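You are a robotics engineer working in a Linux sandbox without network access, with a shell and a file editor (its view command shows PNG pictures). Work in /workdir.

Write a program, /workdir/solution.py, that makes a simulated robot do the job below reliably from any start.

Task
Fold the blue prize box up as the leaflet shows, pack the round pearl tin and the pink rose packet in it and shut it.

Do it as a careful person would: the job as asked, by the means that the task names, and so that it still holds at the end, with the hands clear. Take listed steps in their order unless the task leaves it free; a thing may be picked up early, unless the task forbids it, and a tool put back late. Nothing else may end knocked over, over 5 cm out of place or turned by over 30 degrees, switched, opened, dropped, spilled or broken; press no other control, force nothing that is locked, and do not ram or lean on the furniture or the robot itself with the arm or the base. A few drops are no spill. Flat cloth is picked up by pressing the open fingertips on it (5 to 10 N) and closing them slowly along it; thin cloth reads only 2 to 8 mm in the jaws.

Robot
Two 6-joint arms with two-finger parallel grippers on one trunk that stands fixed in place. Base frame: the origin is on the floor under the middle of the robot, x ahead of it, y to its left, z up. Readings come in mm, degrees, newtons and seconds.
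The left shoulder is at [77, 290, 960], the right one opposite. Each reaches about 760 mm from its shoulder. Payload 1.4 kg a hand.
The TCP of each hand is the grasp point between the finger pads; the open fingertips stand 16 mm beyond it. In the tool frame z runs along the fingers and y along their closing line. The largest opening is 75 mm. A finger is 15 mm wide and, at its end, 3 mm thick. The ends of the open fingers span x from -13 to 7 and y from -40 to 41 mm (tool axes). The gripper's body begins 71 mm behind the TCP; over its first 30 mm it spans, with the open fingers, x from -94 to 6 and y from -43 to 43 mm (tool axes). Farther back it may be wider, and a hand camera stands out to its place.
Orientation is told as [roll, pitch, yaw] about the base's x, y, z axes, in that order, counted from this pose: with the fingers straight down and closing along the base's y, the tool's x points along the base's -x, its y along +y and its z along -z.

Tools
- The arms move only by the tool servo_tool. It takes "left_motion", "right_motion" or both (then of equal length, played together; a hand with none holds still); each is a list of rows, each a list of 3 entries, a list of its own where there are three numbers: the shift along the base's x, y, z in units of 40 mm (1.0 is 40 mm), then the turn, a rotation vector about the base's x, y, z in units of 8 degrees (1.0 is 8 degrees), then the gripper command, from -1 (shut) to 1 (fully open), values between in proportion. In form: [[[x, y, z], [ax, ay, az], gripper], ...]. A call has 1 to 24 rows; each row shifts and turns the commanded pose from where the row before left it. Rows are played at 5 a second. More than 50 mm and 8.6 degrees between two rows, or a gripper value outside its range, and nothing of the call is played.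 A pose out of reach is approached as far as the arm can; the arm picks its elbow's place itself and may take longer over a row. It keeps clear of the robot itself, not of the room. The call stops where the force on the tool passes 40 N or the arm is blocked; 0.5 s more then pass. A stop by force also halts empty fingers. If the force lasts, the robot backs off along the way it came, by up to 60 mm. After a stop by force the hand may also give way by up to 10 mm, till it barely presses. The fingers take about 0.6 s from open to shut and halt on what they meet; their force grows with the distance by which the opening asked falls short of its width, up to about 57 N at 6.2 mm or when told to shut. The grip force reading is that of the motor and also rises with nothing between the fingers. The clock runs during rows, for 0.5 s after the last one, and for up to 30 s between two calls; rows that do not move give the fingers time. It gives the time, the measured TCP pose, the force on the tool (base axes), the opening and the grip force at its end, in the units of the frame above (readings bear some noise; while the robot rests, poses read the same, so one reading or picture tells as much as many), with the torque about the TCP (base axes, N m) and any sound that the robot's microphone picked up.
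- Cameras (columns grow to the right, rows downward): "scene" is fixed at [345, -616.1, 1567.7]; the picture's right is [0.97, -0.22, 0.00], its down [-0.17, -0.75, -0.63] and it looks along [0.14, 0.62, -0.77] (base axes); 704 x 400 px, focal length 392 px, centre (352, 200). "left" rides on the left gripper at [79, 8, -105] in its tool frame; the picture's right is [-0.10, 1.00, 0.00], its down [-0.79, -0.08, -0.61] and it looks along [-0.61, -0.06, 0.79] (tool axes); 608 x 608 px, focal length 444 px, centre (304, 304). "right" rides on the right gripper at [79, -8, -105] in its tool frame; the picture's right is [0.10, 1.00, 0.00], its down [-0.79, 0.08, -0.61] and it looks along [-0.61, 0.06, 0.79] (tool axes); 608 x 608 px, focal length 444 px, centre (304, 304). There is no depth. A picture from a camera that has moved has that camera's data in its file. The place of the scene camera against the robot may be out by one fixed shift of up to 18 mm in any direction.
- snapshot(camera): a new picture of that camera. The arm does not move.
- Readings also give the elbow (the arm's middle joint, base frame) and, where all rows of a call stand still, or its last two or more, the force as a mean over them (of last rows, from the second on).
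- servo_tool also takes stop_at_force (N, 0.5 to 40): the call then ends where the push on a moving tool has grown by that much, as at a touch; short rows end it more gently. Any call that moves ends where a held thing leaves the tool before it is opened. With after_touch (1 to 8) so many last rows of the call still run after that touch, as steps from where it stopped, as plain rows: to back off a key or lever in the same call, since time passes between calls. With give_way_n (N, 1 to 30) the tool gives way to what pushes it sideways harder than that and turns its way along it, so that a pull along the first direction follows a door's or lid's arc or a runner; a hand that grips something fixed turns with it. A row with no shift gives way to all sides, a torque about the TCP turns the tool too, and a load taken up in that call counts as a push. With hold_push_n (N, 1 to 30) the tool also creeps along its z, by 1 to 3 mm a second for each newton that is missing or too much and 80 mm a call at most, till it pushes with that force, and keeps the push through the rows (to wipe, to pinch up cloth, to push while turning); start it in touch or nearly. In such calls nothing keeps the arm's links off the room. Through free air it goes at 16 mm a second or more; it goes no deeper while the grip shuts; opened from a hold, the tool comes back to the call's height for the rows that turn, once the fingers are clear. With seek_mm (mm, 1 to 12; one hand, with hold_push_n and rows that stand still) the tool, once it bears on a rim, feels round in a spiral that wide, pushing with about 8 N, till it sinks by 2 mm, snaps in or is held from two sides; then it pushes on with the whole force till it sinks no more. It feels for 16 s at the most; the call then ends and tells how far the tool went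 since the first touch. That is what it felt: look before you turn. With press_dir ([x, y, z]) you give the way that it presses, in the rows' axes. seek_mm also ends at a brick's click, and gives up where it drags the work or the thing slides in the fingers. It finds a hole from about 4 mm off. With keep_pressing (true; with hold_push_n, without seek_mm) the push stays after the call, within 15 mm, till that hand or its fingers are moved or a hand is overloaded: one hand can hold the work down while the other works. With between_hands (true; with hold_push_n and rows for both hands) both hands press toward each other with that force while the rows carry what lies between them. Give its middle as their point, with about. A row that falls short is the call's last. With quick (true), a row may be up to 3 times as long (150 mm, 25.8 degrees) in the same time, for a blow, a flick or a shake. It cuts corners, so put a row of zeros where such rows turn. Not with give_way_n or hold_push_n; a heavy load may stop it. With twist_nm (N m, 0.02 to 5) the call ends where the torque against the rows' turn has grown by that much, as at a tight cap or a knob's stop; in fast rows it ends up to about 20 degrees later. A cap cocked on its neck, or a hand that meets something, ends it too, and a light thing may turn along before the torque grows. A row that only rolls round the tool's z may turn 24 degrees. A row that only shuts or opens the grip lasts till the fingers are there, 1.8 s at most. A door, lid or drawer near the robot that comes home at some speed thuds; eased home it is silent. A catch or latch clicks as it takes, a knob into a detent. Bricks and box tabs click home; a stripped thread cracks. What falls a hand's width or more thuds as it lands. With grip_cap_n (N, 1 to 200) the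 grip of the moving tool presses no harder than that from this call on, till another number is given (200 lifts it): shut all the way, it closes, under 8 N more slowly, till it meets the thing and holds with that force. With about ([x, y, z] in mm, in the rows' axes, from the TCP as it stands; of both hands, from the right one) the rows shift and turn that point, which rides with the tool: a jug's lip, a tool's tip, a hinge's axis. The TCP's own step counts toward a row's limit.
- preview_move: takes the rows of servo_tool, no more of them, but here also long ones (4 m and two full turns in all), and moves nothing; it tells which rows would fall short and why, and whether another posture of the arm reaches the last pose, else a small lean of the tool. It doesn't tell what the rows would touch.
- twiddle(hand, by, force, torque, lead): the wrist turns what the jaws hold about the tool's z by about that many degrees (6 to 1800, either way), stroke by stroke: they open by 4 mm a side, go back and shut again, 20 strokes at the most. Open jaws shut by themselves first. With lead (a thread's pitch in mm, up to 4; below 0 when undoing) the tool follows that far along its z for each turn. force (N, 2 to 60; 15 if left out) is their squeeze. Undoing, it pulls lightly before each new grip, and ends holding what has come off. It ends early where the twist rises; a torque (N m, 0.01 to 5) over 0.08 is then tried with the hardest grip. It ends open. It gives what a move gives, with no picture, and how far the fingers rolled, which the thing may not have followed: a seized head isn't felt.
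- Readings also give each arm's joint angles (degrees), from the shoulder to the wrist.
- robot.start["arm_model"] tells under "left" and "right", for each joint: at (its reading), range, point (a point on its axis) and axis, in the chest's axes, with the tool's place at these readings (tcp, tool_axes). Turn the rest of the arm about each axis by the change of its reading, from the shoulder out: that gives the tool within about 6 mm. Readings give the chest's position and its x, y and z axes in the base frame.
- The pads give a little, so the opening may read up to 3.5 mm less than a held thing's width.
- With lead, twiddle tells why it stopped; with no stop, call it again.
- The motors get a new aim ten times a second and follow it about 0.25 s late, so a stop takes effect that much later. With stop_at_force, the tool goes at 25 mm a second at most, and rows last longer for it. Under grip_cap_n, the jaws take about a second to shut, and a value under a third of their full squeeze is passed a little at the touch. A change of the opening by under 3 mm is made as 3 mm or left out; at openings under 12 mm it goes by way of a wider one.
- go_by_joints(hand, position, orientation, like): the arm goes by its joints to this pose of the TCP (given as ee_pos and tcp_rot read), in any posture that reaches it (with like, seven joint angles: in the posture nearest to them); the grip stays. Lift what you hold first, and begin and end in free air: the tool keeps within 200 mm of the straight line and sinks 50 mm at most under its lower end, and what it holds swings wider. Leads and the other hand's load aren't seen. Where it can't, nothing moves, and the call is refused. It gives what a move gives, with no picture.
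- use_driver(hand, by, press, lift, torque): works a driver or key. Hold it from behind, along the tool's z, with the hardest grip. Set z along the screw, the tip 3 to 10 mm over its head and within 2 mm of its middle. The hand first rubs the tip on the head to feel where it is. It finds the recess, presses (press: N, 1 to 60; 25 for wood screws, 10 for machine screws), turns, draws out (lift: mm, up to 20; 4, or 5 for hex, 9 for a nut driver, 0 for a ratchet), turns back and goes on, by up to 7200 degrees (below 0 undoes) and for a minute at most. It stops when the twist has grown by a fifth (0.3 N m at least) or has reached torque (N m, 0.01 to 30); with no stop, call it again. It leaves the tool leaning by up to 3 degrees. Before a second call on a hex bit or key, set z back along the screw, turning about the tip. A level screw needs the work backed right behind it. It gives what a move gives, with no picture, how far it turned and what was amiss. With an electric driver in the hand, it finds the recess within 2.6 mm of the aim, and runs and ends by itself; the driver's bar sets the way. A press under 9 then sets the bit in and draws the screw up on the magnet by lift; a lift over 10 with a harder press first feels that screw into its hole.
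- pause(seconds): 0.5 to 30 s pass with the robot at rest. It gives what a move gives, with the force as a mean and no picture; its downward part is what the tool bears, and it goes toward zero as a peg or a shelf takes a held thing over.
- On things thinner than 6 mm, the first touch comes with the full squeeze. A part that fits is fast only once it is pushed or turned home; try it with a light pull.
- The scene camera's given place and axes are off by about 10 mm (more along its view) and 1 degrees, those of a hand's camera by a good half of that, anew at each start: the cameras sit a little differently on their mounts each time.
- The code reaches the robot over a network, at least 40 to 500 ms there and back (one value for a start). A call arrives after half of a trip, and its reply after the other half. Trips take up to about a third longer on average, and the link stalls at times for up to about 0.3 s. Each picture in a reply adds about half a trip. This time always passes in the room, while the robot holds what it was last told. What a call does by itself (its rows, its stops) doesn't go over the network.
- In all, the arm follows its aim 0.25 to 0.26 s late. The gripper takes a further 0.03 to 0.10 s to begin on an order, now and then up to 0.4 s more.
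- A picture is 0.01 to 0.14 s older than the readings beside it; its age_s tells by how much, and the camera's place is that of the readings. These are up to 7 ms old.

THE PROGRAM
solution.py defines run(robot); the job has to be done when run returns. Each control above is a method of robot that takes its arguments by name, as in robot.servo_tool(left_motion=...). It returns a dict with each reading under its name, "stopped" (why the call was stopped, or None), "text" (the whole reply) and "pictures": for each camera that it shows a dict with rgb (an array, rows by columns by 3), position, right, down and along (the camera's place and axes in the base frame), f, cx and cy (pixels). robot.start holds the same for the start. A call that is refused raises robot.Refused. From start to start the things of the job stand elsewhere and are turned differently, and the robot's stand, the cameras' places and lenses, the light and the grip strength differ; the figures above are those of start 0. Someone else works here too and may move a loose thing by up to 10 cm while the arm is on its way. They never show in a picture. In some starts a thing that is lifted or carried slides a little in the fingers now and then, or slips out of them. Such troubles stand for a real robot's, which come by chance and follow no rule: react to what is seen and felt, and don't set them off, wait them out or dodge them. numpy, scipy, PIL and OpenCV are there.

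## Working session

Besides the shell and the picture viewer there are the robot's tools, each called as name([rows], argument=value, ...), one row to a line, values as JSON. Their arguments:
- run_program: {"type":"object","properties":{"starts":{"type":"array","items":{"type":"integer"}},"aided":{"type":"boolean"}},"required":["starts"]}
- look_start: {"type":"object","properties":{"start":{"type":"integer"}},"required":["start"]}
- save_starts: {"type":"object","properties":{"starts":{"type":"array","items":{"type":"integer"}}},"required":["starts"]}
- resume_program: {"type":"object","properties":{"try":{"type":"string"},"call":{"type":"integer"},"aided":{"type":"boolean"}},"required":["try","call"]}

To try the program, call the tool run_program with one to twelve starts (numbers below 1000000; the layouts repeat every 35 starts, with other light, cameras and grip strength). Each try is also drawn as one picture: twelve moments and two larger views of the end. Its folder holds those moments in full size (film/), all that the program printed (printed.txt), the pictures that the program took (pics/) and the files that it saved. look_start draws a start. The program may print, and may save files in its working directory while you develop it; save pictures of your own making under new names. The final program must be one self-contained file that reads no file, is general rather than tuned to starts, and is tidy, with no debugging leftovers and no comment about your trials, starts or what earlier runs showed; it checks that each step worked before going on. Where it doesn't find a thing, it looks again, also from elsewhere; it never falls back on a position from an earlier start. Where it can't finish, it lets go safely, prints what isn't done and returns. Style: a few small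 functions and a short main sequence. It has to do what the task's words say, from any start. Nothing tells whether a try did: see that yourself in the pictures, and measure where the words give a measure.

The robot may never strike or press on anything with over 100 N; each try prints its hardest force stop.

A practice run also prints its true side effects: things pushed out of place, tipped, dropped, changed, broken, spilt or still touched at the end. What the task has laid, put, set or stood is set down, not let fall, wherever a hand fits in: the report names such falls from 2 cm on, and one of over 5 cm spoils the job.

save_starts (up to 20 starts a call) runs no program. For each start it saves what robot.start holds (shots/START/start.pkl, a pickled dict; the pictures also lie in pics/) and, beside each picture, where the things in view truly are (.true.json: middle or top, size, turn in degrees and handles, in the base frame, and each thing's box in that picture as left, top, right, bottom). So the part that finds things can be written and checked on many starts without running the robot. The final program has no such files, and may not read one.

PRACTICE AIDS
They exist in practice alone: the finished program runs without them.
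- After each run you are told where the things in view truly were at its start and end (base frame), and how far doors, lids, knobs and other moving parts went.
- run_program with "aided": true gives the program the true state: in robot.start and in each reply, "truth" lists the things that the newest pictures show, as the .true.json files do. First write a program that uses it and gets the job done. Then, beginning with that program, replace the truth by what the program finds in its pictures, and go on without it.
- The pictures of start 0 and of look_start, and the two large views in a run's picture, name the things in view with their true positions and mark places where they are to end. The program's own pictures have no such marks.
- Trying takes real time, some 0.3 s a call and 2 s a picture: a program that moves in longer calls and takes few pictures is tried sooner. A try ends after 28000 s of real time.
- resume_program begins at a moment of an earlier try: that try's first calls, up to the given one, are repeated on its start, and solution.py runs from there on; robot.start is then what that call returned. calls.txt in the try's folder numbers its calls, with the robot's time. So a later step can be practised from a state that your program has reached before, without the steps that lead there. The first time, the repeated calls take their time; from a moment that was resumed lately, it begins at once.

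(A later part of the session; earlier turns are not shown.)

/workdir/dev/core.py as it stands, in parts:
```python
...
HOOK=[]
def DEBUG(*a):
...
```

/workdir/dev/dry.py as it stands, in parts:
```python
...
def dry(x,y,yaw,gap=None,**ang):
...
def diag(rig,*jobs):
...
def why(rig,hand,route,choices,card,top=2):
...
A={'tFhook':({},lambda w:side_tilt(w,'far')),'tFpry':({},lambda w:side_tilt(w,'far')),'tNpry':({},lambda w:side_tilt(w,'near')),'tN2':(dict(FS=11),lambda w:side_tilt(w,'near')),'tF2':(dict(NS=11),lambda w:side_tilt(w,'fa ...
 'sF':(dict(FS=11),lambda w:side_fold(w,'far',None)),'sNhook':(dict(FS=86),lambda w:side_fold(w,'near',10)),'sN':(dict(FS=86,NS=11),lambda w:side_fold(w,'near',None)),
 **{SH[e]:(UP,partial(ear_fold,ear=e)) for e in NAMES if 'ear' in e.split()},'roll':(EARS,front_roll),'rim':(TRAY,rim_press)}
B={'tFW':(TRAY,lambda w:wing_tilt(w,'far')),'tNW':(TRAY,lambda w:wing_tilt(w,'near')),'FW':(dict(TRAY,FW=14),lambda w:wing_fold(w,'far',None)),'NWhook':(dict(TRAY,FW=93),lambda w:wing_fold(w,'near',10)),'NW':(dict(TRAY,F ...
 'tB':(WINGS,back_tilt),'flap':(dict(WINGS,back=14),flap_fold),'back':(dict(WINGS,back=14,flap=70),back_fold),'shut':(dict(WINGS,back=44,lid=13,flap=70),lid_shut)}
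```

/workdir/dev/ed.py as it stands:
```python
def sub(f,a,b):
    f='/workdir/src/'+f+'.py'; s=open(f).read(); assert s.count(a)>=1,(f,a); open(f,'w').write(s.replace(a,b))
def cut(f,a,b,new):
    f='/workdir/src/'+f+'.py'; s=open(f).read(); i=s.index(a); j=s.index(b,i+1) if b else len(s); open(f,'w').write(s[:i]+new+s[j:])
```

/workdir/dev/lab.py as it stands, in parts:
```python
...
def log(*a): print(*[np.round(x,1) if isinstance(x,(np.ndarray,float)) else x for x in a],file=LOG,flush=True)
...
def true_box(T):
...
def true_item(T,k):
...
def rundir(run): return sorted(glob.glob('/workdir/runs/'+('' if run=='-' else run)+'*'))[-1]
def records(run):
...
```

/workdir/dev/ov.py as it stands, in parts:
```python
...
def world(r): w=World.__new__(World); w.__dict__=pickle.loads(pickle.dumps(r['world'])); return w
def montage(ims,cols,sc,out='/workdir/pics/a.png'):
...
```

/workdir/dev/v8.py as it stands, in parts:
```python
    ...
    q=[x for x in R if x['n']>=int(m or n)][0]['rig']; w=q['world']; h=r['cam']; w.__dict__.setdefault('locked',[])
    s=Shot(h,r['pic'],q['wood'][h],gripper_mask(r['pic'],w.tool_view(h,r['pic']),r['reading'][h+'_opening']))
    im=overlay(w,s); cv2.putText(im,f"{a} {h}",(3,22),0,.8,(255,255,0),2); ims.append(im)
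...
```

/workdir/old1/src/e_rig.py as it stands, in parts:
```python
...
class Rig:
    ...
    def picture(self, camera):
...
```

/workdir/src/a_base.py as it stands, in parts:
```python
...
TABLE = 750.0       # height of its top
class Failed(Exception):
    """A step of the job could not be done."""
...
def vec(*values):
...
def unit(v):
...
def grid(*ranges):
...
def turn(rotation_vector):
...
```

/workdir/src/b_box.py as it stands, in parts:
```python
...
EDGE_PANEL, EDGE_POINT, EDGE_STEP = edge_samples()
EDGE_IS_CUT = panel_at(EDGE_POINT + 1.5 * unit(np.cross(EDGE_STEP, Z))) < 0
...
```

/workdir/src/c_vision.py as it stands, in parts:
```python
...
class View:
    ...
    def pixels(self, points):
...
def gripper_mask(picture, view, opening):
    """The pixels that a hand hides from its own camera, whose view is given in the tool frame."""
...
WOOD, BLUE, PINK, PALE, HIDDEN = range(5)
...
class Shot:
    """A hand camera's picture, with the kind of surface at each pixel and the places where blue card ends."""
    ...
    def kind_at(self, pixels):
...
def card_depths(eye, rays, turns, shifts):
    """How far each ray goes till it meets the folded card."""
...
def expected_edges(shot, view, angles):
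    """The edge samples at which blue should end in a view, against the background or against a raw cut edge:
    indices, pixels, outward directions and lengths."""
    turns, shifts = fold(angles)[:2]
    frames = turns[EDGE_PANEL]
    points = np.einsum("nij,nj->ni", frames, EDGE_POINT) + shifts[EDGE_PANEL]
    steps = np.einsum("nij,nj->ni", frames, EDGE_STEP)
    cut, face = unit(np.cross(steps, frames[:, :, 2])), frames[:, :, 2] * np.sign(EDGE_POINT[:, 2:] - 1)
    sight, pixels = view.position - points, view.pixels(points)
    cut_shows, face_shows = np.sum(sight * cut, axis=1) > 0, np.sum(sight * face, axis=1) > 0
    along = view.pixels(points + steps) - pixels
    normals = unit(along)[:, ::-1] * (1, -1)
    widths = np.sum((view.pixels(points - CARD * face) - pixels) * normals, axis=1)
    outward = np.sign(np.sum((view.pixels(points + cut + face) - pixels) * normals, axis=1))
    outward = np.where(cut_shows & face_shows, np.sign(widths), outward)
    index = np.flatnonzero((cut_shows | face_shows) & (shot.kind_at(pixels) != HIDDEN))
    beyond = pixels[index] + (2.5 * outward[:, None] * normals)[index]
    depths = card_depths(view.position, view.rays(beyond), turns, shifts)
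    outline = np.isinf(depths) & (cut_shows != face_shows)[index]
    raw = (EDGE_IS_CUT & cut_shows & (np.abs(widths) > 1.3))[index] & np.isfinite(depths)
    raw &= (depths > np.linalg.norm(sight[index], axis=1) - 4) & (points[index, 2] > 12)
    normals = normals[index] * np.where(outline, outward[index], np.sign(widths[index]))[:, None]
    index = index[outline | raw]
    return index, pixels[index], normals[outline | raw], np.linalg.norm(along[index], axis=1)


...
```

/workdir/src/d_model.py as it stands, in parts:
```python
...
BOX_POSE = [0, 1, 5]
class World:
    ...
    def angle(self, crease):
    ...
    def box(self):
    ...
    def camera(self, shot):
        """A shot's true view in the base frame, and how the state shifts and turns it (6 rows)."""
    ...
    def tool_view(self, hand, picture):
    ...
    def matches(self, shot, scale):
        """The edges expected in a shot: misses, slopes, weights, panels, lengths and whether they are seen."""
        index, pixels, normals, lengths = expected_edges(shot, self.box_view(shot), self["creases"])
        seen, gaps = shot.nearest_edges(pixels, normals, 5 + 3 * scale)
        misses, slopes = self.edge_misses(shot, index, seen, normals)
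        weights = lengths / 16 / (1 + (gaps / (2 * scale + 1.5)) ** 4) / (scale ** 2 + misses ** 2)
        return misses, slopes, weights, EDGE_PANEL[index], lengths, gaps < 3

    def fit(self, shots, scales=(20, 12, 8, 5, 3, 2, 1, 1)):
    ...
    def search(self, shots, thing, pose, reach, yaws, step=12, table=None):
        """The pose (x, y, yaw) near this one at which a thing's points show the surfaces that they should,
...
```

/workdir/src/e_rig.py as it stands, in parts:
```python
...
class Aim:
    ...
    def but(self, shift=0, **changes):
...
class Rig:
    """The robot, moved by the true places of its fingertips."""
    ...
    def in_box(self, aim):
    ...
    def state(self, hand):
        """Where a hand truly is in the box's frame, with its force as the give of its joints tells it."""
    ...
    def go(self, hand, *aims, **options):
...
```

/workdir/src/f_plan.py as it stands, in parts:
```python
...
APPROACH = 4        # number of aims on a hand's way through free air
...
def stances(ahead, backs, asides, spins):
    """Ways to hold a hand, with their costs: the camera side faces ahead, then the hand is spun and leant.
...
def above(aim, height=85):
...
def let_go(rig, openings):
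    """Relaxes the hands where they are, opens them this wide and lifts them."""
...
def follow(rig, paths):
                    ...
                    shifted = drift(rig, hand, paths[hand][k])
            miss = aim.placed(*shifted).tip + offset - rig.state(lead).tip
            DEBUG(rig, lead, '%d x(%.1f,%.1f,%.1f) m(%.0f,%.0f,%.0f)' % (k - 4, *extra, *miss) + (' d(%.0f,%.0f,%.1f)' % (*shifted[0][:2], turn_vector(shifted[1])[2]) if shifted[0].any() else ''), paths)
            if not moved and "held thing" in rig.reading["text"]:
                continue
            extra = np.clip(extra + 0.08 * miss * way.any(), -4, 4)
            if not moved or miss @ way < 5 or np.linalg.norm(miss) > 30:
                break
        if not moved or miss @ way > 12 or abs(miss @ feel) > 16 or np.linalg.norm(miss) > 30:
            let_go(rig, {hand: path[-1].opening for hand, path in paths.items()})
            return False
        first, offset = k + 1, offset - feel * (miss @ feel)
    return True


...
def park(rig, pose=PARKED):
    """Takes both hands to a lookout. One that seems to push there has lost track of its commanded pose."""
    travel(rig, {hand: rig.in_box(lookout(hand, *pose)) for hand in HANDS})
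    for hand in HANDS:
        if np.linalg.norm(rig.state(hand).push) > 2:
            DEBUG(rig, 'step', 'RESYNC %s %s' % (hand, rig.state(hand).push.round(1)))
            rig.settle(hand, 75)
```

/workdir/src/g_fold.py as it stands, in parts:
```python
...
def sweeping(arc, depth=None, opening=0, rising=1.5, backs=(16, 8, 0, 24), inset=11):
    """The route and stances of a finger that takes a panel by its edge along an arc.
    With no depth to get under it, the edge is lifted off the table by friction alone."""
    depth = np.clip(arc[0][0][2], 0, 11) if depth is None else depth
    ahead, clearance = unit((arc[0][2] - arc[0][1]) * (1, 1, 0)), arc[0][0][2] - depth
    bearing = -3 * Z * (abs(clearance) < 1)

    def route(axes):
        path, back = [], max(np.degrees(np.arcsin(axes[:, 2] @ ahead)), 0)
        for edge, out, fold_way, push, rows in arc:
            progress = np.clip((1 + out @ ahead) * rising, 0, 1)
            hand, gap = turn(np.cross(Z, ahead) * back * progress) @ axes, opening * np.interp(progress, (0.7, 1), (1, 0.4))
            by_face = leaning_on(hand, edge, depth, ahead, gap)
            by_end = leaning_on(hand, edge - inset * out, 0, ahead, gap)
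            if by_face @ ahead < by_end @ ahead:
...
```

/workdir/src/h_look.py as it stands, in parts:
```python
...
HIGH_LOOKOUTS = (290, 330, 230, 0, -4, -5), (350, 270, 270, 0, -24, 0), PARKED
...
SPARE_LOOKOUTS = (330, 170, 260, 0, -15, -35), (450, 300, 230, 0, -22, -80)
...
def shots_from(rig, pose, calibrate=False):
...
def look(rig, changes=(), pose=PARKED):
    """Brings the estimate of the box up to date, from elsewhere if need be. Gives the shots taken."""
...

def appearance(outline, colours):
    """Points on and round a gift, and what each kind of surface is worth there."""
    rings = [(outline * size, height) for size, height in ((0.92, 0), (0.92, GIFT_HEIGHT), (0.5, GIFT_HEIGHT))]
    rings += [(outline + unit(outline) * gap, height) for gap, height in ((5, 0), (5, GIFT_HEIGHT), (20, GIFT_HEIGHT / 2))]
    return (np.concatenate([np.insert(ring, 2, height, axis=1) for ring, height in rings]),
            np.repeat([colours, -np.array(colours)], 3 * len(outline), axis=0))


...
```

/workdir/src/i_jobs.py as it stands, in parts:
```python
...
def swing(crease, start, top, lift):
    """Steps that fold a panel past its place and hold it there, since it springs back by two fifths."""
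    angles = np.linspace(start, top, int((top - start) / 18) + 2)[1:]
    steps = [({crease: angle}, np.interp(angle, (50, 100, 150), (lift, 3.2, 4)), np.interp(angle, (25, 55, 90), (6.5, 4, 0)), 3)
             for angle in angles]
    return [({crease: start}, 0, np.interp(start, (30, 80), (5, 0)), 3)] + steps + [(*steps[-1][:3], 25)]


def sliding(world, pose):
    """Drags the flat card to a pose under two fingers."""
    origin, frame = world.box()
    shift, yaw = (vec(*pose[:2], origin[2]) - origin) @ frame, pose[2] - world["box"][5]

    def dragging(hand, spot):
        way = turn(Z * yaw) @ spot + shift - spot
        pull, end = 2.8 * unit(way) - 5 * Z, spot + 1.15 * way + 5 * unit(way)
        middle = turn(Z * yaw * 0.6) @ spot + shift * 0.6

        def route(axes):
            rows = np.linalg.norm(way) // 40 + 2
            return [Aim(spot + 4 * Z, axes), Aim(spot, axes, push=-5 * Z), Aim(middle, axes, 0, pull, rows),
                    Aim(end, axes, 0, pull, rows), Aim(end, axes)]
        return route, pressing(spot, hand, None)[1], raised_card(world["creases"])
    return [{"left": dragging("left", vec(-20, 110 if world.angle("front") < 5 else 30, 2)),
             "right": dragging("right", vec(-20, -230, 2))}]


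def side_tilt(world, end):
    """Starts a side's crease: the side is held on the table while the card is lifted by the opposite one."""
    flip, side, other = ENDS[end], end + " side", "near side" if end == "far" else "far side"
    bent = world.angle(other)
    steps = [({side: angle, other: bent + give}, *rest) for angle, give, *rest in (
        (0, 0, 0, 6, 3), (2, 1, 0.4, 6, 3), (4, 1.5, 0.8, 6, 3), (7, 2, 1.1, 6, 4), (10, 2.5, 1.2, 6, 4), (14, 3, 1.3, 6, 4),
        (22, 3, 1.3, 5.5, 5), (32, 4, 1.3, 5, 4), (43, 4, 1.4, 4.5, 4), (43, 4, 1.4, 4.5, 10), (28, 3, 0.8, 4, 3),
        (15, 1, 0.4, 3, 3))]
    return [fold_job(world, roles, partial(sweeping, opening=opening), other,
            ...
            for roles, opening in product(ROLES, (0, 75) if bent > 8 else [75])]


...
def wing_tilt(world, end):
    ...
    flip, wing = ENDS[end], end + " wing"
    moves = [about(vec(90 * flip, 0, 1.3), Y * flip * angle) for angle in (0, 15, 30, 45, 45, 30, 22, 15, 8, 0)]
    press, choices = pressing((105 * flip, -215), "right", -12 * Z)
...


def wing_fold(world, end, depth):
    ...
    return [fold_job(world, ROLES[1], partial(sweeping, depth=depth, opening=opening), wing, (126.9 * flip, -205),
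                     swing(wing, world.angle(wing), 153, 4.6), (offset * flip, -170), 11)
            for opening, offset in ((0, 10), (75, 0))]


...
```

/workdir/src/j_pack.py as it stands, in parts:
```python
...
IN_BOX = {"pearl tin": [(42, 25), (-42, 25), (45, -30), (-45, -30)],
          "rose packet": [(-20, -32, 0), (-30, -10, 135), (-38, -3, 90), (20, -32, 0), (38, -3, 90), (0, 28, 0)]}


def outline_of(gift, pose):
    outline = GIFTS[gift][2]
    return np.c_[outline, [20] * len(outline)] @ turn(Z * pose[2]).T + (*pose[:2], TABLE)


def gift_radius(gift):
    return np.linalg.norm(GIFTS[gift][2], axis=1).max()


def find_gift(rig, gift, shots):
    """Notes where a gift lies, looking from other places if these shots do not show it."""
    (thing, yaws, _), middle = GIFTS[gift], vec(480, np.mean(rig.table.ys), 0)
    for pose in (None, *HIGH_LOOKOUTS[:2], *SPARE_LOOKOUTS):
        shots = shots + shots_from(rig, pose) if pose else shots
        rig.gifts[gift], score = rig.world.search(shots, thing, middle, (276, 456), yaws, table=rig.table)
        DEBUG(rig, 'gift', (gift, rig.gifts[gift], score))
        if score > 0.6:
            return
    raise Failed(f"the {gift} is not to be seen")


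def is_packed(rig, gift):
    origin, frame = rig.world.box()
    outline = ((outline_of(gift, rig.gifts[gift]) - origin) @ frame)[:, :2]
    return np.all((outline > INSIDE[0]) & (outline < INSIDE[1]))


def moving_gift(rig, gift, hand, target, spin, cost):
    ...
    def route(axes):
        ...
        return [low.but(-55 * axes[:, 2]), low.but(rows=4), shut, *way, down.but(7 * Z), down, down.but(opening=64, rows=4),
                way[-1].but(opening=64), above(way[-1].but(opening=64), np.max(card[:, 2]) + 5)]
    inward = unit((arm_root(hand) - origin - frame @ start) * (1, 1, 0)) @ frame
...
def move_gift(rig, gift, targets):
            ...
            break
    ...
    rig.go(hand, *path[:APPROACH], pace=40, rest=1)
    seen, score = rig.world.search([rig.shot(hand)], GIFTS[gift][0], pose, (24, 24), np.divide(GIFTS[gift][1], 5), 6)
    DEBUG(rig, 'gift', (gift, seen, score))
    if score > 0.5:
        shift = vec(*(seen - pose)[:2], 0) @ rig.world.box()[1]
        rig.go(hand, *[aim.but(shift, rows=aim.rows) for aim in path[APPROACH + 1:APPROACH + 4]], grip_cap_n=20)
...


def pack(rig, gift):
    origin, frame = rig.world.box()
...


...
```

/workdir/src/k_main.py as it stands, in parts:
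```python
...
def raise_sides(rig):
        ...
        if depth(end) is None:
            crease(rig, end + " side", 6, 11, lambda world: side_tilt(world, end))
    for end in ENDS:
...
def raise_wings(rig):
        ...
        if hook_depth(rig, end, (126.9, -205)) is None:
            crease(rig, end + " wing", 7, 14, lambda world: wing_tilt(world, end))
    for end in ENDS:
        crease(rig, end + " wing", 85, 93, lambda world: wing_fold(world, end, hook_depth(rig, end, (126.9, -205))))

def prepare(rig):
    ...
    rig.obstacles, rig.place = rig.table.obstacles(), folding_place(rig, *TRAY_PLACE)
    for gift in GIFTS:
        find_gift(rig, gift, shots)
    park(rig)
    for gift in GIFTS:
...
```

View /workdir/pics/a.png

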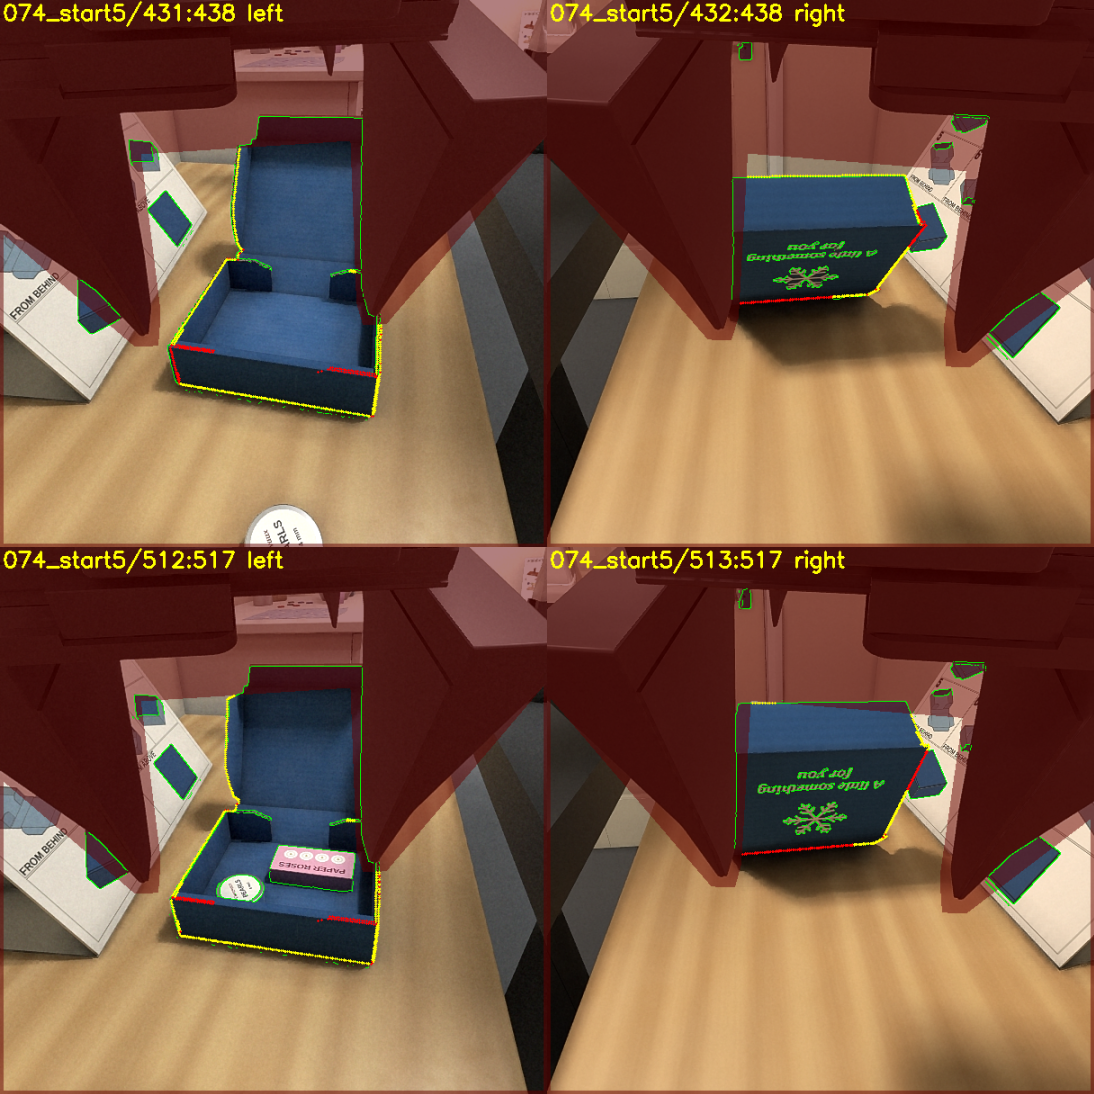

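```bash
cd /workdir/dev; cp -r ../src ../old1/src_074; python - <<'EOF'
from ed import *
# vision
sub('c_vision','''    raw = (EDGE_IS_CUT & cut_shows & (np.abs(widths) > 1.3))[index] & np.isfinite(depths)
    raw &= (depths > np.linalg.norm(sight[index], axis=1) - 4) & (points[index, 2] > 12)
''','''    raw = (EDGE_IS_CUT & cut_shows & (np.abs(widths) > 1.3) & (points[:, 2] > 12))[index] & np.isfinite(depths)
    raw[raw] = card_depths(view.position, -sight[index[raw]], turns, shifts) > 0.992
''')
sub('d_model','''        return misses, slopes, weights, EDGE_PANEL[index], lengths, gaps < 3
''','''        inside, outside = (shot.kind_at(pixels + step * normals) == BLUE for step in (-3.5, 3.5))
        return misses, slopes, weights, EDGE_PANEL[index], lengths, (gaps < 3) | (inside & ~outside)
''')
# gifts
cut('h_look','def appearance(',None,'''class Gift:
    """How a thing to be packed looks: points, with what each kind of surface is worth there.
    The set named contrast tells it from its surroundings, the one named solid places it exactly."""
    HEIGHT = 20

    def __init__(self, outline, colours, yaws):
        self.outline, self.yaws, self.radius = outline, np.array(yaws), np.linalg.norm(outline, axis=1).max()
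        on = [self.ring(size, 0, level) for size, level in ((0.92, 0), (0.92, 1), (0.5, 1))]
        beside = [self.ring(1, gap, level) for gap, level in ((5, 0), (5, 1), (20, 0.5))]
        self.contrast = np.concatenate(on + beside), np.repeat([colours, -vec(*colours)], 3 * len(outline), axis=0)
        points = np.concatenate([self.ring(area ** 0.5, 0, k % 3 != 1) for k, area in enumerate(np.linspace(1, 0.1, 18))])
        self.solid = points, np.tile(colours, (len(points), 1))

    def ring(self, size, gap, level):
        return np.insert(self.outline * size + unit(self.outline) * gap, 2, level * self.HEIGHT, axis=1)


ROUND = np.array([25 * turn(Z * angle)[:2, 0] for angle in range(0, 360, 30)])
OBLONG = np.array([spot for spot in grid(np.linspace(-45, 45, 5), (-22.5, 0, 22.5)) if spot[1] or abs(spot[0]) == 45])
GIFTS = {"pearl tin": Gift(ROUND, (-1, -1, -1, 1, 0), [0]),
         "rose packet": Gift(OBLONG, (-1, -1, 1, 0.5, 0), range(-90, 90, 30))}


''')
cut('j_pack','def outline_of(','def is_packed(','''def outline_of(gift, pose):
    return GIFTS[gift].ring(1, 0, 1) @ turn(Z * pose[2]).T + (*pose[:2], TABLE)


def spot_gift(rig, gift, shots, pose, reach):
    """Where these shots show a gift within reach of a pose; None if they do not."""
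    looks = GIFTS[gift]
    pose, score = rig.world.search(shots, looks.contrast, pose, reach, looks.yaws, table=rig.table)
    pose = rig.world.search(shots, looks.solid, pose, (18, 18), looks.yaws / 8, 6)[0]
    DEBUG(rig, 'gift', (gift, pose, score))
    return pose if score > 0.55 else None


def find_gift(rig, gift, shots):
    """Notes where a gift lies, looking from other places if these shots do not show it."""
    for place in (None, *HIGH_LOOKOUTS[:2], *SPARE_LOOKOUTS):
        shots = shots + shots_from(rig, place) if place else shots
        rig.gifts[gift] = spot_gift(rig, gift, shots, vec(480, np.mean(rig.table.ys), 0), (276, 456))
        if rig.gifts[gift] is not None:
            return
    raise Failed(f"the {gift} is not to be seen")


''')
sub('j_pack','gift_radius(gift)','GIFTS[gift].radius')
sub('j_pack','''    seen, score = rig.world.search([rig.shot(hand)], GIFTS[gift][0], pose, (24, 24), np.divide(GIFTS[gift][1], 5), 6)
    DEBUG(rig, 'gift', (gift, seen, score))
    if score > 0.5:
''','''    seen = spot_gift(rig, gift, [rig.shot(hand)], pose, (24, 24))
    if seen is not None and abs(seen[2] - pose[2]) < 12:
''')
sub('j_pack','[(-20, -32, 0), (-30','[(-8, -32, 0), (-30')
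sub('j_pack','(20, -32, 0), (38','(8, -32, 0), (38')
sub('f_plan','push) > 2:','push) > 5:')
EOF
cat > t6.py <<'EOF'
# gift detection on recorded hover / release shots
from lab import *
from ov import montage
import sys,lab
lab.LOG=sys.stdout; HOOK.clear(); ims=[]
for run in sys.argv[1:]:
    R=list(records(run)); ns=[(int(l.split()[1]),l.split()[2]) for l in open(rundir(run)+'/log.txt') if l.startswith('gift')]
    by={r['n']:r for r in R}
    for n,k in ns[2*(run<'071'):]:
        gift=[g for g in GIFTS if k in g][0]; r=by[n]; g=Rig.__new__(Rig); g.__dict__.update(r['rig']); w=g.world
        def shot(r): h=r['cam']; return Shot(h,r['pic'],g.wood[h],gripper_mask(r['pic'],w.tool_view(h,r['pic']),r['reading'][h+'_opening']))
        S=[shot(r)] if n-1 not in by else [shot(by[m]) for m in (n-3,n-1,n) if m in by]
        T=true_item(r['truth'],k); B=true_box(r['truth']); P=w.state[BOX_POSE]; d=P[2]-B[2]; T=vec(*(P[:2]+turn(Z*d)[:2,:2]@(T-B)[:2]),T[2]+d)
        L=GIFTS[gift]; a,sc=w.search(S,L.contrast,*((g.gifts[gift],(24,24)) if len(S)==1 else (vec(480,np.mean(g.table.ys),0),(276,456))),L.yaws,table=g.table)
        b,s2=w.search(S,L.solid,a,(18,18),L.yaws/8,6)
        print(run,n,k,len(S),'%.2f %.2f'%(sc,s2),(a-T)[:2].round(),(b-T)[:2].round(),round((b[2]-T[2]+90)%180-90) if k=='packet' else '')
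        im=S[0].picture['rgb'].copy(); v=w.camera(S[0])[0]
        for p,c in((a,(255,0,0)),(b,(0,255,0))): cv2.polylines(im,[cv2.convexHull(v.pixels(outline_of(gift,p)).astype(np.int32))],True,c,2)
        im=im[::-1,::-1].copy(); cv2.putText(im,f'{run[4:]} {n}',(3,32),0,1.2,(255,255,0),2); ims.append(im)
montage(ims,6,0.33)
EOF
python t6.py 074_start5 070_start15 070_start22 070_start11 070_start5
```

```text
074_start5 438 tin 1 0.75 0.79 [10. -5.] [1. 0.] 
074_start5 446 tin 3 0.83 0.86 [ 2. -3.] [ 2. -2.] 
074_start5 449 packet 1 0.73 0.85 [-5. -6.] [-7. -6.] 0
074_start5 457 packet 3 0.66 0.83 [ 2. -7.] [-1. -5.] -1
074_start5 460 packet 1 0.81 0.78 [19. -0.] [7. 0.] 0
074_start5 468 packet 3 0.65 0.87 [-2. -6.] [-0. -6.] 1
074_start5 471 packet 1 0.81 0.90 [ 3. -3.] [ 2. -2.] -1
074_start5 479 packet 3 0.86 1.08 [ 3. -3.] [ 1. -2.] 1
070_start15 22 tin 1 0.78 0.82 [-2. -2.] [-3. -1.] 
070_start15 28 tin 2 0.57 0.75 [  1. -10.] [ 1. 16.] 
070_start15 31 tin 3 0.80 0.86 [ 4. -3.] [-1.  1.] 
070_start15 314 tin 1 0.72 0.76 [-3. -3.] [-2. -3.] 
070_start15 320 tin 2 0.64 0.61 [ 0. -5.] [-1. -5.] 
070_start15 324 packet 1 0.72 0.86 [-5. -2.] [-5.  2.] 1
070_start15 331 packet 2 0.53 0.59 [ 28. -40.] [ 21. -56.] -83
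070_start15 334 packet 3 0.33 0.00 [80. 69.] [54. 43.] 69
070_start15 337 packet 3 0.31 0.50 [393.  58.] [399.  56.] 20
070_start15 340 packet 3 0.73 0.86 [ 4. -3.] [ 3. -2.] 1
070_start15 343 packet 1 0.78 0.84 [5. 2.] [3. 4.] 0
070_start15 349 packet 2 0.48 0.58 [27. -5.] [23. -7.] 89
070_start15 352 packet 3 0.41 0.00 [59. 65.] [33. 39.] 77
070_start15 355 packet 3 0.38 0.38 [ 256. -314.] [ 281. -317.] -88
070_start15 358 packet 3 0.75 0.98 [-1. -5.] [1. 9.] 3
070_start22 401 tin 1 0.81 0.87 [ 5. -2.] [0. 1.] 
070_start22 407 tin 2 0.61 0.52 [ 5. -2.] [ 7. -5.] 
070_start22 410 packet 1 0.88 0.84 [-4. -2.] [-8. -3.] 0
070_start22 417 packet 2 0.45 0.51 [ 34. -63.] [ 28. -63.] 89
070_start22 420 packet 3 0.40 0.44 [249. 194.] [248. 195.] 61
070_start22 423 packet 3 0.37 0.57 [236.  10.] [262. -16.] -76
070_start22 426 packet 3 0.75 0.93 [1. 7.] [2. 8.] 2
070_start11 21 packet 3 0.35 0.49 [-314.  416.] [-320.  404.] 73
070_start11 24 packet 3 0.70 0.89 [-1.  2.] [2. 1.] 1
070_start11 28 tin 1 0.72 0.73 [-5. -0.] [-4. -0.] 
070_start11 35 tin 2 0.74 0.94 [-5.  3.] [ 9. 28.] 
070_start11 38 tin 1 0.78 0.83 [-5.  1.] [-5. -1.] 
070_start11 44 tin 2 0.76 0.72 [-4.  1.] [-4.  2.] 
070_start11 341 tin 1 0.83 0.84 [ 2. -2.] [-1.  0.] 
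070_start11 347 tin 2 0.60 0.49 [ 7. -2.] [ 8. -4.] 
070_start11 350 tin 3 0.56 0.56 [  7. -88.] [ -4. -89.] 
070_start11 353 packet 1 0.66 0.84 [15.  0.] [ 3. -4.] 0
070_start5 22 tin 1 0.83 0.85 [4. 1.] [-2. -0.] 
070_start5 28 tin 2 0.51 1.07 [ 261. -505.] [ 258. -487.] 
070_start5 31 tin 3 0.82 0.85 [ 5. -2.] [-0.  0.] 
```

```bash
cd /workdir/dev; echo ok
```

```text
ok
```

View /workdir/pics/a.png

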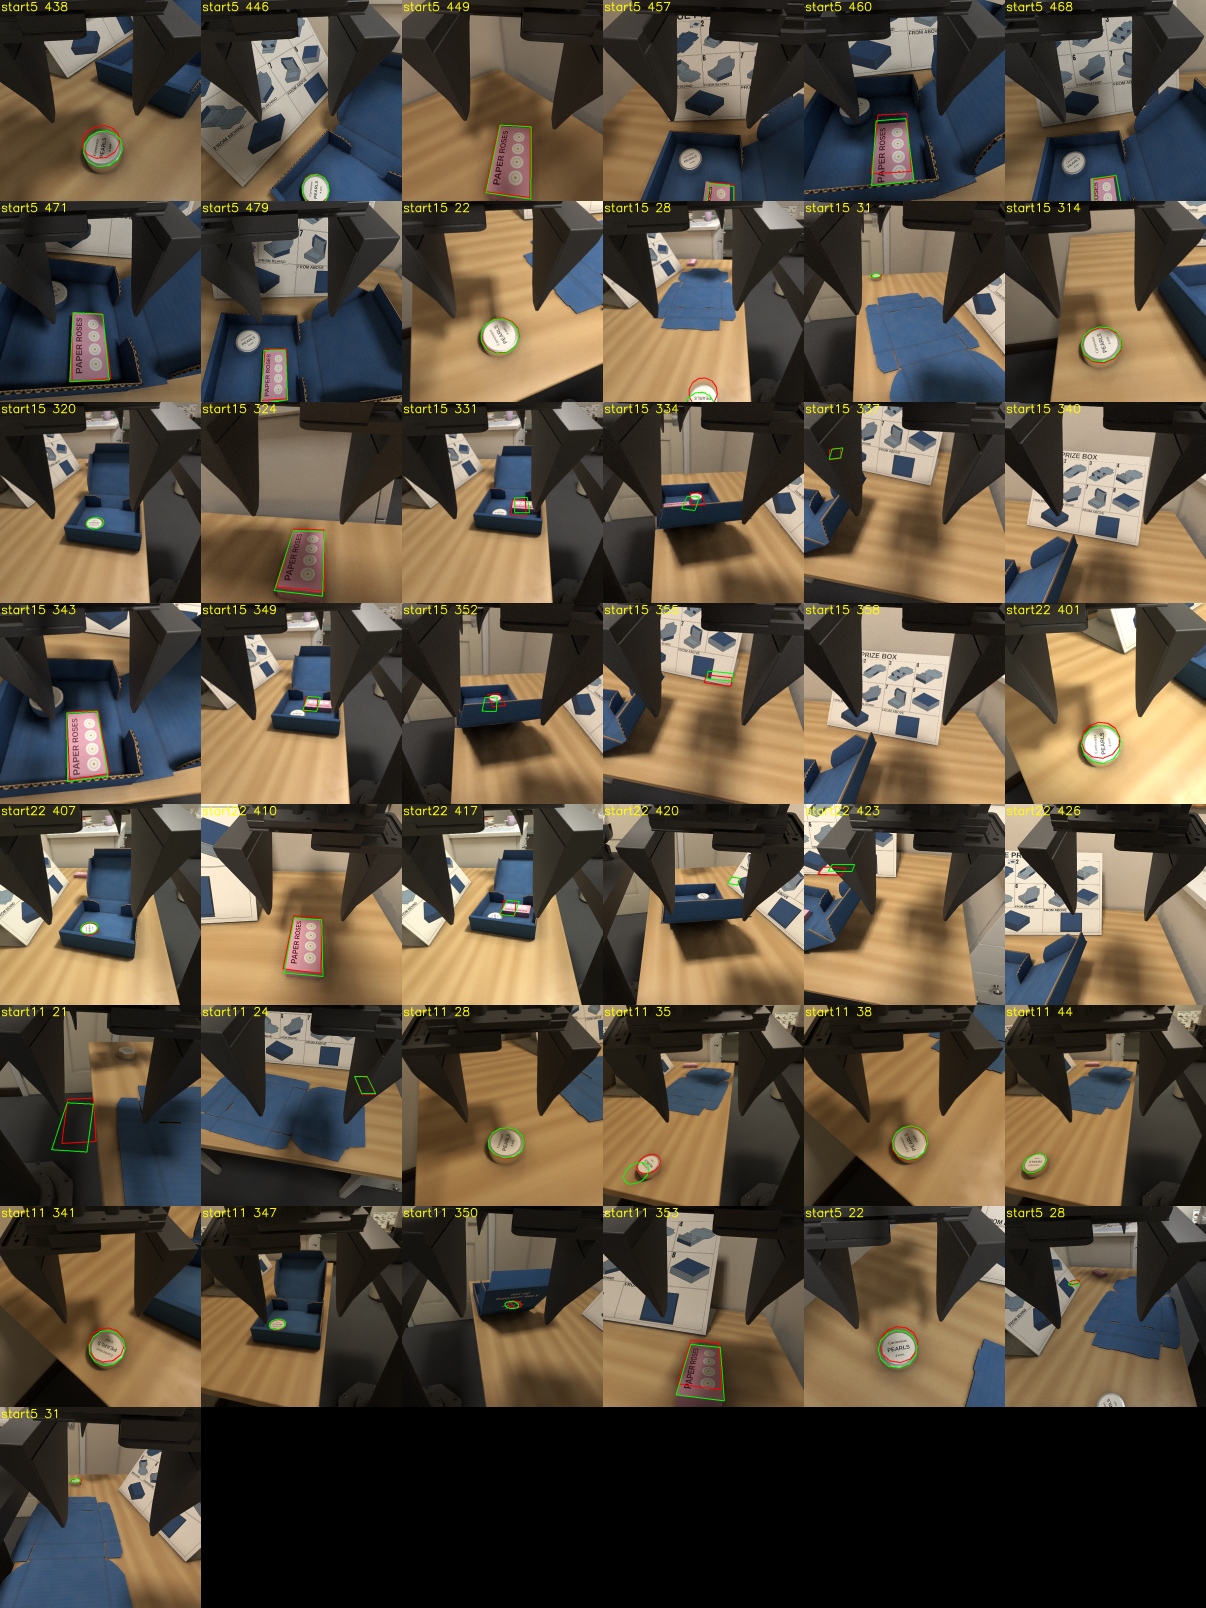

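```bash
cd /workdir/dev; python - <<'EOF'
from ed import *
cut('j_pack','def spot_gift(','def is_packed(','''def find_gift(rig, gift, shots):
    """Where a gift lies, as these shots show it or more from other places."""
    looks, middle = GIFTS[gift], vec(480, np.mean(rig.table.ys), 0)
    for place in (None, *HIGH_LOOKOUTS[:2], *SPARE_LOOKOUTS):
        shots = shots + shots_from(rig, place) if place else shots
        pose, score = rig.world.search(shots, looks.contrast, middle, (276, 456), looks.yaws, table=rig.table)
        DEBUG(rig, 'gift', (gift, pose, score))
        if score > 0.69:
            return pose
    if score < 0.5:
        raise Failed(f"the {gift} is not to be seen")
    return pose


def gift_below(rig, gift, hand, pose):
    """Where exactly a gift lies, if the hand that hovers over this pose sees it there."""
    looks, shots = GIFTS[gift], [rig.shot(hand)]
    pose, score = rig.world.search(shots, looks.contrast, pose, (24, 24), looks.yaws / 8, 6)
    pose = rig.world.search(shots, looks.solid, pose, (18, 18), looks.yaws / 15, 6)[0]
    DEBUG(rig, 'gift', (gift, pose, score))
    return pose if score > 0.55 else None


''')
sub('j_pack','''                way[-1].but(opening=64), above(way[-1].but(opening=64), np.max(card[:, 2]) + 5)]''','''                down.but(55 * Z, opening=64), above(down.but(55 * Z, opening=64), np.max(card[:, 2]) + 5)]''')
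cut('j_pack','''    seen = spot_gift(''','def pack(','''    seen = gift_below(rig, gift, hand, pose)
    if seen is not None:
        shift = vec(*(seen - pose)[:2], 0) @ rig.world.box()[1]
        rig.go(hand, *[aim.but(shift, rows=aim.rows) for aim in path[APPROACH + 1:APPROACH + 4]], grip_cap_n=20)
        DEBUG(rig, hand, 'grip', {})
        if not (36 < rig.state(hand).opening < 58 and rig.go(hand, *path[APPROACH + 4:-3])):
            let_go(rig, {hand: 75})
        seen = gift_below(rig, gift, hand, vec(*target, 0)[:3])
    rig.go(hand, above(rig.in_box(rig.aim[hand]), path[-1].tip[2]), grip_cap_n=200)
    shots = look(rig)
    rig.gifts[gift] = find_gift(rig, gift, shots) if seen is None else seen


''')
sub('k_main','''    for gift in GIFTS:
        find_gift(rig, gift, shots)
''','''    rig.gifts = {gift: find_gift(rig, gift, shots) for gift in GIFTS}
''')
# strokes
sub('g_fold','''    With no depth to get under it, the edge is lifted off the table by friction alone."""
    depth = np.clip(arc[0][0][2], 0, 11) if depth is None else depth
    ahead, clearance = unit((arc[0][2] - arc[0][1]) * (1, 1, 0)), arc[0][0][2] - depth
    bearing = -3 * Z * (abs(clearance) < 1)
''','''    With no depth to get under it, an edge that lies on the table is lifted by friction alone."""
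    height, ahead = arc[0][0][2], unit((arc[0][2] - arc[0][1]) * (1, 1, 0))
    flat = depth is None and height < 5
    depth = np.clip(height - 3 * (not flat), 0, 11) if depth is None else depth
    clearance, bearing = height - depth, -3 * Z * flat
''')
sub('f_plan','''        first, offset = k + 1, offset - feel * (miss @ feel)''','''        first, offset = k + 1, offset - feel * np.clip(miss @ feel, -6, 2)''')
sub('f_plan','''abs(miss @ feel) > 16''','''miss @ feel < -16''')
cut('i_jobs','''    angles = np.linspace(start, top''','def sliding','''    angles = np.linspace(start, top, int((top - start) / 18) + 2)[1:]
    lifts = np.interp(angles, (50, 100, 150), (lift, 3.2, 4)) * np.minimum((angles - start) / max(start / 1.5, 1), 1)
    steps = [({crease: angle}, force, np.interp(angle, (25, 55, 90), (6.5, 4, 0)), 3) for angle, force in zip(angles, lifts)]
    return [({crease: start}, 0, np.interp(start, (30, 80), (5, 0)), 3)] + steps + [(*steps[-1][:3], 25)]


''')
sub('i_jobs','(0, 15, 30, 45, 45, 30, 22, 15, 8, 0)','(0, 17, 34, 51, 51, 34, 24, 15, 8, 0)')
sub('i_jobs','world.angle(wing), 153, 4.6','world.angle(wing), 158 + world.angle(wing) / 12, 4.6')
sub('i_jobs','(32, 4, 1.3, 5, 4), (43, 4, 1.4, 4.5, 4), (43, 4, 1.4, 4.5, 10), (28, 3, 0.8, 4, 3)','(34, 4, 1.3, 5, 4), (46, 4, 1.4, 4.5, 4), (46, 4, 1.4, 4.5, 10), (30, 3, 0.8, 4, 3)')
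sub('k_main','''" side", 6, 11,''','''" side", 6, 14,''')
sub('k_main','''" wing", 7, 14,''','''" wing", 7, 16,''')
sub('k_main','''" wing", 85, 93,''','''" wing", 87, 93,''')
EOF
cat t3.py t4.py; python - <<'EOF'
from dry import *
for x in (365,390,420):
    for k in ('tFpry','tN2','sF','sN'):
        a,j=A[k]; g=dry(x,15,0,35,**{n:(14 if v==11 else v) for n,v in a.items()}); print(x,k,diag(g,*j(g.world)))
    for y in (80,125):
      for k in ('tFW','tNW','FW','NW'):
        a,j=B[k]; g=dry(x,y,0,23,**a); print(x,y,k,diag(g,*j(g.world)))
EOF
```

```text
from dry import *
J={'A':A,'B':B}[sys.argv[1]]
print(' '*14,*[f'{k:>6}' for k in J])
for p in eval(sys.argv[2]):
    t=time.time(); r=[]
    for k,(ang,f) in J.items(): g=dry(p[0],p[1],0,p[2],**ang); r.append(cost(g,f(g.world)))
    print(f'{str(p):14}',*[f'{c:>6}' for c in r],round(time.time()-t),flush=True)
from dry import *
import sh
for n in range(35):
    T=sh.shot(n)[1]; r=[]
    g=dry(400,80,0,60,**dict(WINGS,back=44,lid=13,flap=70)); g.obstacles=np.zeros((1,3)); g.gifts={k:np.nan_to_num(true_item(T,k.split()[1])) for k in GIFTS}
    for k in GIFTS:
        pose=g.gifts[k]
        if not pose[0]: continue
        h='left' if pose[1]>0 else 'right'; c=[]
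        for x,y,*yaw in IN_BOX[k][:3]:
            spins=(yaw[0]-pose[2])%180-vec(0,180) if yaw else (0,40,-40)
            c.append(cost(g,[moving_gift(g,k,h,(400+x,80+y),s,(s/90)**2) for s in spins]))
        if '--' in c or min(c)>4: print(n,k,pose,*c)
365 tFpry l:12 r:30 maxgap 95 cost 2.1 (-9,10)-92 | (-0,-20)-0 || r:10 l:38 maxgap 94 cost 1.6 (-4,-10)91 | (-0,20)-28
365 tN2 l:4 r:32 maxgap 99 cost 5.9 (-8,20)-0 | (-0,-30)90 || l:9 r:32 maxgap 90 cost 4.2 (6,30)-86 | (-0,-30)124 || r:2 l:32 maxgap 99 cost 6.0 (-8,-20)-0 | (-0,30)-90 || r:5 l:32 maxgap 66 cost 3.2 (2,-20)89 | (-0,30)-124
365 sF l:5 r:117 maxgap 79 cost 5.1 (-9,10)-0 | (-0,-20)-58 || l:12 r:117 maxgap 70 cost 4.4 (6,30)94 | (-0,-20)-58 || r:2 l:125 maxgap 80 cost 5.7 (-8,-20)-0 | (-0,20)-122 || r:6 l:125 maxgap 45
365 sN l:4 r:75 maxgap 64 cost 7.3 (-0,20)-90 | (15,-29)33 || l:21 r:75 maxgap 44 || r:4 l:82 maxgap 64 cost 7.3 (-0,-20)90 | (15,29)-33 || r:18 l:82 maxgap 44
365 80 tFW l:1 r:60 maxgap 99 cost 4.7 (-35,-0)-0 | (-0,-20)90
365 80 tNW l:0 r:29
365 80 FW r:14 l:108 maxgap 54 cost 5.9 (-8,-20)-0 | (-0,30)-153 || r:24 l:116 maxgap 43
365 80 NW r:10 l:86 maxgap 37 || r:24 l:84 maxgap 43
365 125 tFW l:1 r:58 maxgap 99 cost 3.8 (-35,-0)-0 | (-0,-20)90
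365 125 tNW l:0 r:27
365 125 FW r:9 l:120 maxgap 52 cost 6.1 (-8,-20)-0 | (-15,19)33 || r:18 l:129 maxgap 44
365 125 NW r:10 l:103 maxgap 39 || r:18 l:106 maxgap 21
390 tFpry l:14 r:19 maxgap 97 cost 2.2 (-9,10)-92 | (-0,-30)-0 || r:12 l:25 maxgap 97 cost 2.0 (-9,-10)92 | (-0,30)-0
390 tN2 l:0 r:53 || l:9 r:53 maxgap 99 cost 2.9 (2,20)-89 | (-0,-30)124 || r:0 l:53 || r:2 l:53 maxgap 99 cost 3.3 (2,-30)89 | (-0,20)-122
390 sF l:1 r:110 maxgap 62 cost 8.6 (-0,30)-90 | (-15,-19)-33 || l:9 r:110 maxgap 70 cost 4.2 (6,30)94 | (-0,-20)-58 || r:0 l:116 || r:6 l:116 maxgap 70 cost 5.5 (6,-30)-94 | (-0,20)58
390 sN l:21 r:65 maxgap 66 cost 4.1 (-14,20)-95 | (15,-29)33 || l:21 r:65 maxgap 44 || r:19 l:71 maxgap 66 cost 4.1 (-14,-20)95 | (15,29)-33 || r:18 l:71 maxgap 44
390 80 tFW l:0 r:54
390 80 tNW l:3 r:53 maxgap 99 cost 1.9 (-5,-0)-0 | (-0,-20)90
390 80 FW r:10 l:96 maxgap 56 cost 6.0 (-8,-20)-0 | (-0,30)-153 || r:21 l:104 maxgap 44
390 80 NW r:24 l:78 maxgap 59 cost 7.0 (-7,-20)-87 | (-0,30)-0 || r:24 l:71 maxgap 43
390 125 tFW l:0 r:50
390 125 tNW l:2 r:49 maxgap 99 cost 2.3 (-5,-0)-0 | (-0,-20)90
390 125 FW r:6 l:111 maxgap 52 cost 6.1 (-8,-20)-0 | (-15,19)33 || r:15 l:118 maxgap 44
390 125 NW r:22 l:97 maxgap 41 || r:18 l:91 maxgap 21
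420 tFpry l:13 r:4 maxgap 88 cost 3.8 (-9,20)-93 | (-0,-30)90 || r:12 l:12 maxgap 88 cost 3.4 (-9,-20)93 | (-0,30)-90
420 tN2 l:0 r:83 || l:5 r:83 maxgap 99 cost 3.4 (6,20)92 | (-0,-20)122 || r:0 l:83 || r:0 l:83
420 sF l:0 r:102 || l:6 r:102 maxgap 69 cost 4.1 (6,30)94 | (-0,-20)-0 || r:0 l:109 || r:3 l:109 maxgap 69 cost 4.9 (6,-30)-94 | (-0,20)58
420 sN l:24 r:50 maxgap 67 cost 3.2 (-14,20)-95 | (15,-29)33 || l:18 r:50 maxgap 44 || r:22 l:63 maxgap 68 cost 3.2 (-14,-20)95 | (15,29)-33 || r:18 l:63 maxgap 44
420 80 tFW l:0 r:42
420 80 tNW l:3 r:81 maxgap 99 cost 1.4 (-15,-0)-0 | (-0,-20)90
420 80 FW r:1 l:84 maxgap 37 || r:14 l:91 maxgap 44
420 80 NW r:27 l:59 maxgap 59 cost 4.6 (-22,-20)-82 | (-0,30)-0 || r:27 l:52 maxgap 43
420 125 tFW l:0 r:39
420 125 tNW l:3 r:80 maxgap 99 cost 1.7 (-5,-0)-0 | (-0,-20)90
420 125 FW r:0 l:99 || r:11 l:106 maxgap 44
420 125 NW r:22 l:85 maxgap 41 || r:21 l:76 maxgap 43
```

```bash
cd /workdir/dev; python - <<'EOF'
from dry import *
for x,k in ((365,'tNW'),(390,'tFW'),(420,'tFW')):
    a,j=B[k]; g=dry(x,80,0,23,**a); job=j(g.world)[0]; r,ch,c=job['left']; print(x,k)
    why(g,'left',r,ch,c,3); print('  more'); why(g,'left',r,stances(X,(-15,-10,-5,0,5,15,27,35,40,44),(0,),(0,180)),c,4)
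EOF
```

```text
365 tNW
    left lean(5,-0) yaw -0 body=-8@5 q3=20@5 q4=24@17
    left lean(-27,-0) yaw -0 body=-11@5 q4=-4@5 q3=-1@5
    left lean(-15,-0) yaw -0 body=-12@5 q3=4@5 table=32@5
  more
    left lean(15,-0) yaw -0 q4=16@12 body=18@5 q3=29@5
    left lean(10,-0) yaw -0 body=5@5 q4=22@17 q3=25@5
    left lean(5,-0) yaw -0 body=-8@5 q3=20@5 q4=24@17
    left lean(-27,-0) yaw -0 body=-11@5 q4=-4@5 q3=-1@5
390 tFW
    left lean(-35,-0) yaw -0 q4=-4@5 q3=5@5 q2=52@5
    left lean(-27,-0) yaw -0 q4=-21@5 q3=-18@5 q2=38@5
    left lean(-15,-0) yaw -0 q4=-29@5 q3=-18@5 q2=34@5
  more
    left lean(-44,-0) yaw -0 q4=14@5 q3=29@0 table=30@0
    left lean(-40,-0) yaw -0 q4=7@5 q3=20@5 table=40@0
    left lean(-35,-0) yaw -0 q4=-4@5 q3=5@5 q2=52@5
    left lean(-27,-0) yaw -0 q4=-21@5 q3=-18@5 q2=38@5
420 tFW
    left lean(-35,-0) yaw -0 q3=-18@5 q4=-15@5 q2=40@5
    left lean(-27,-0) yaw -0 q4=-21@5 q3=-18@5 q2=37@5
    left lean(-15,-0) yaw -0 q4=-29@5 q3=-18@4 q2=33@5
  more
    left lean(-44,-0) yaw -0 q4=5@5 q3=9@5 table=30@0
    left lean(-40,-0) yaw -0 q3=-18@5 q4=-12@5 table=40@0
    left lean(-35,-0) yaw -0 q3=-18@5 q4=-15@5 q2=40@5
    left lean(-27,-0) yaw -0 q4=-21@5 q3=-18@5 q2=37@5
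```

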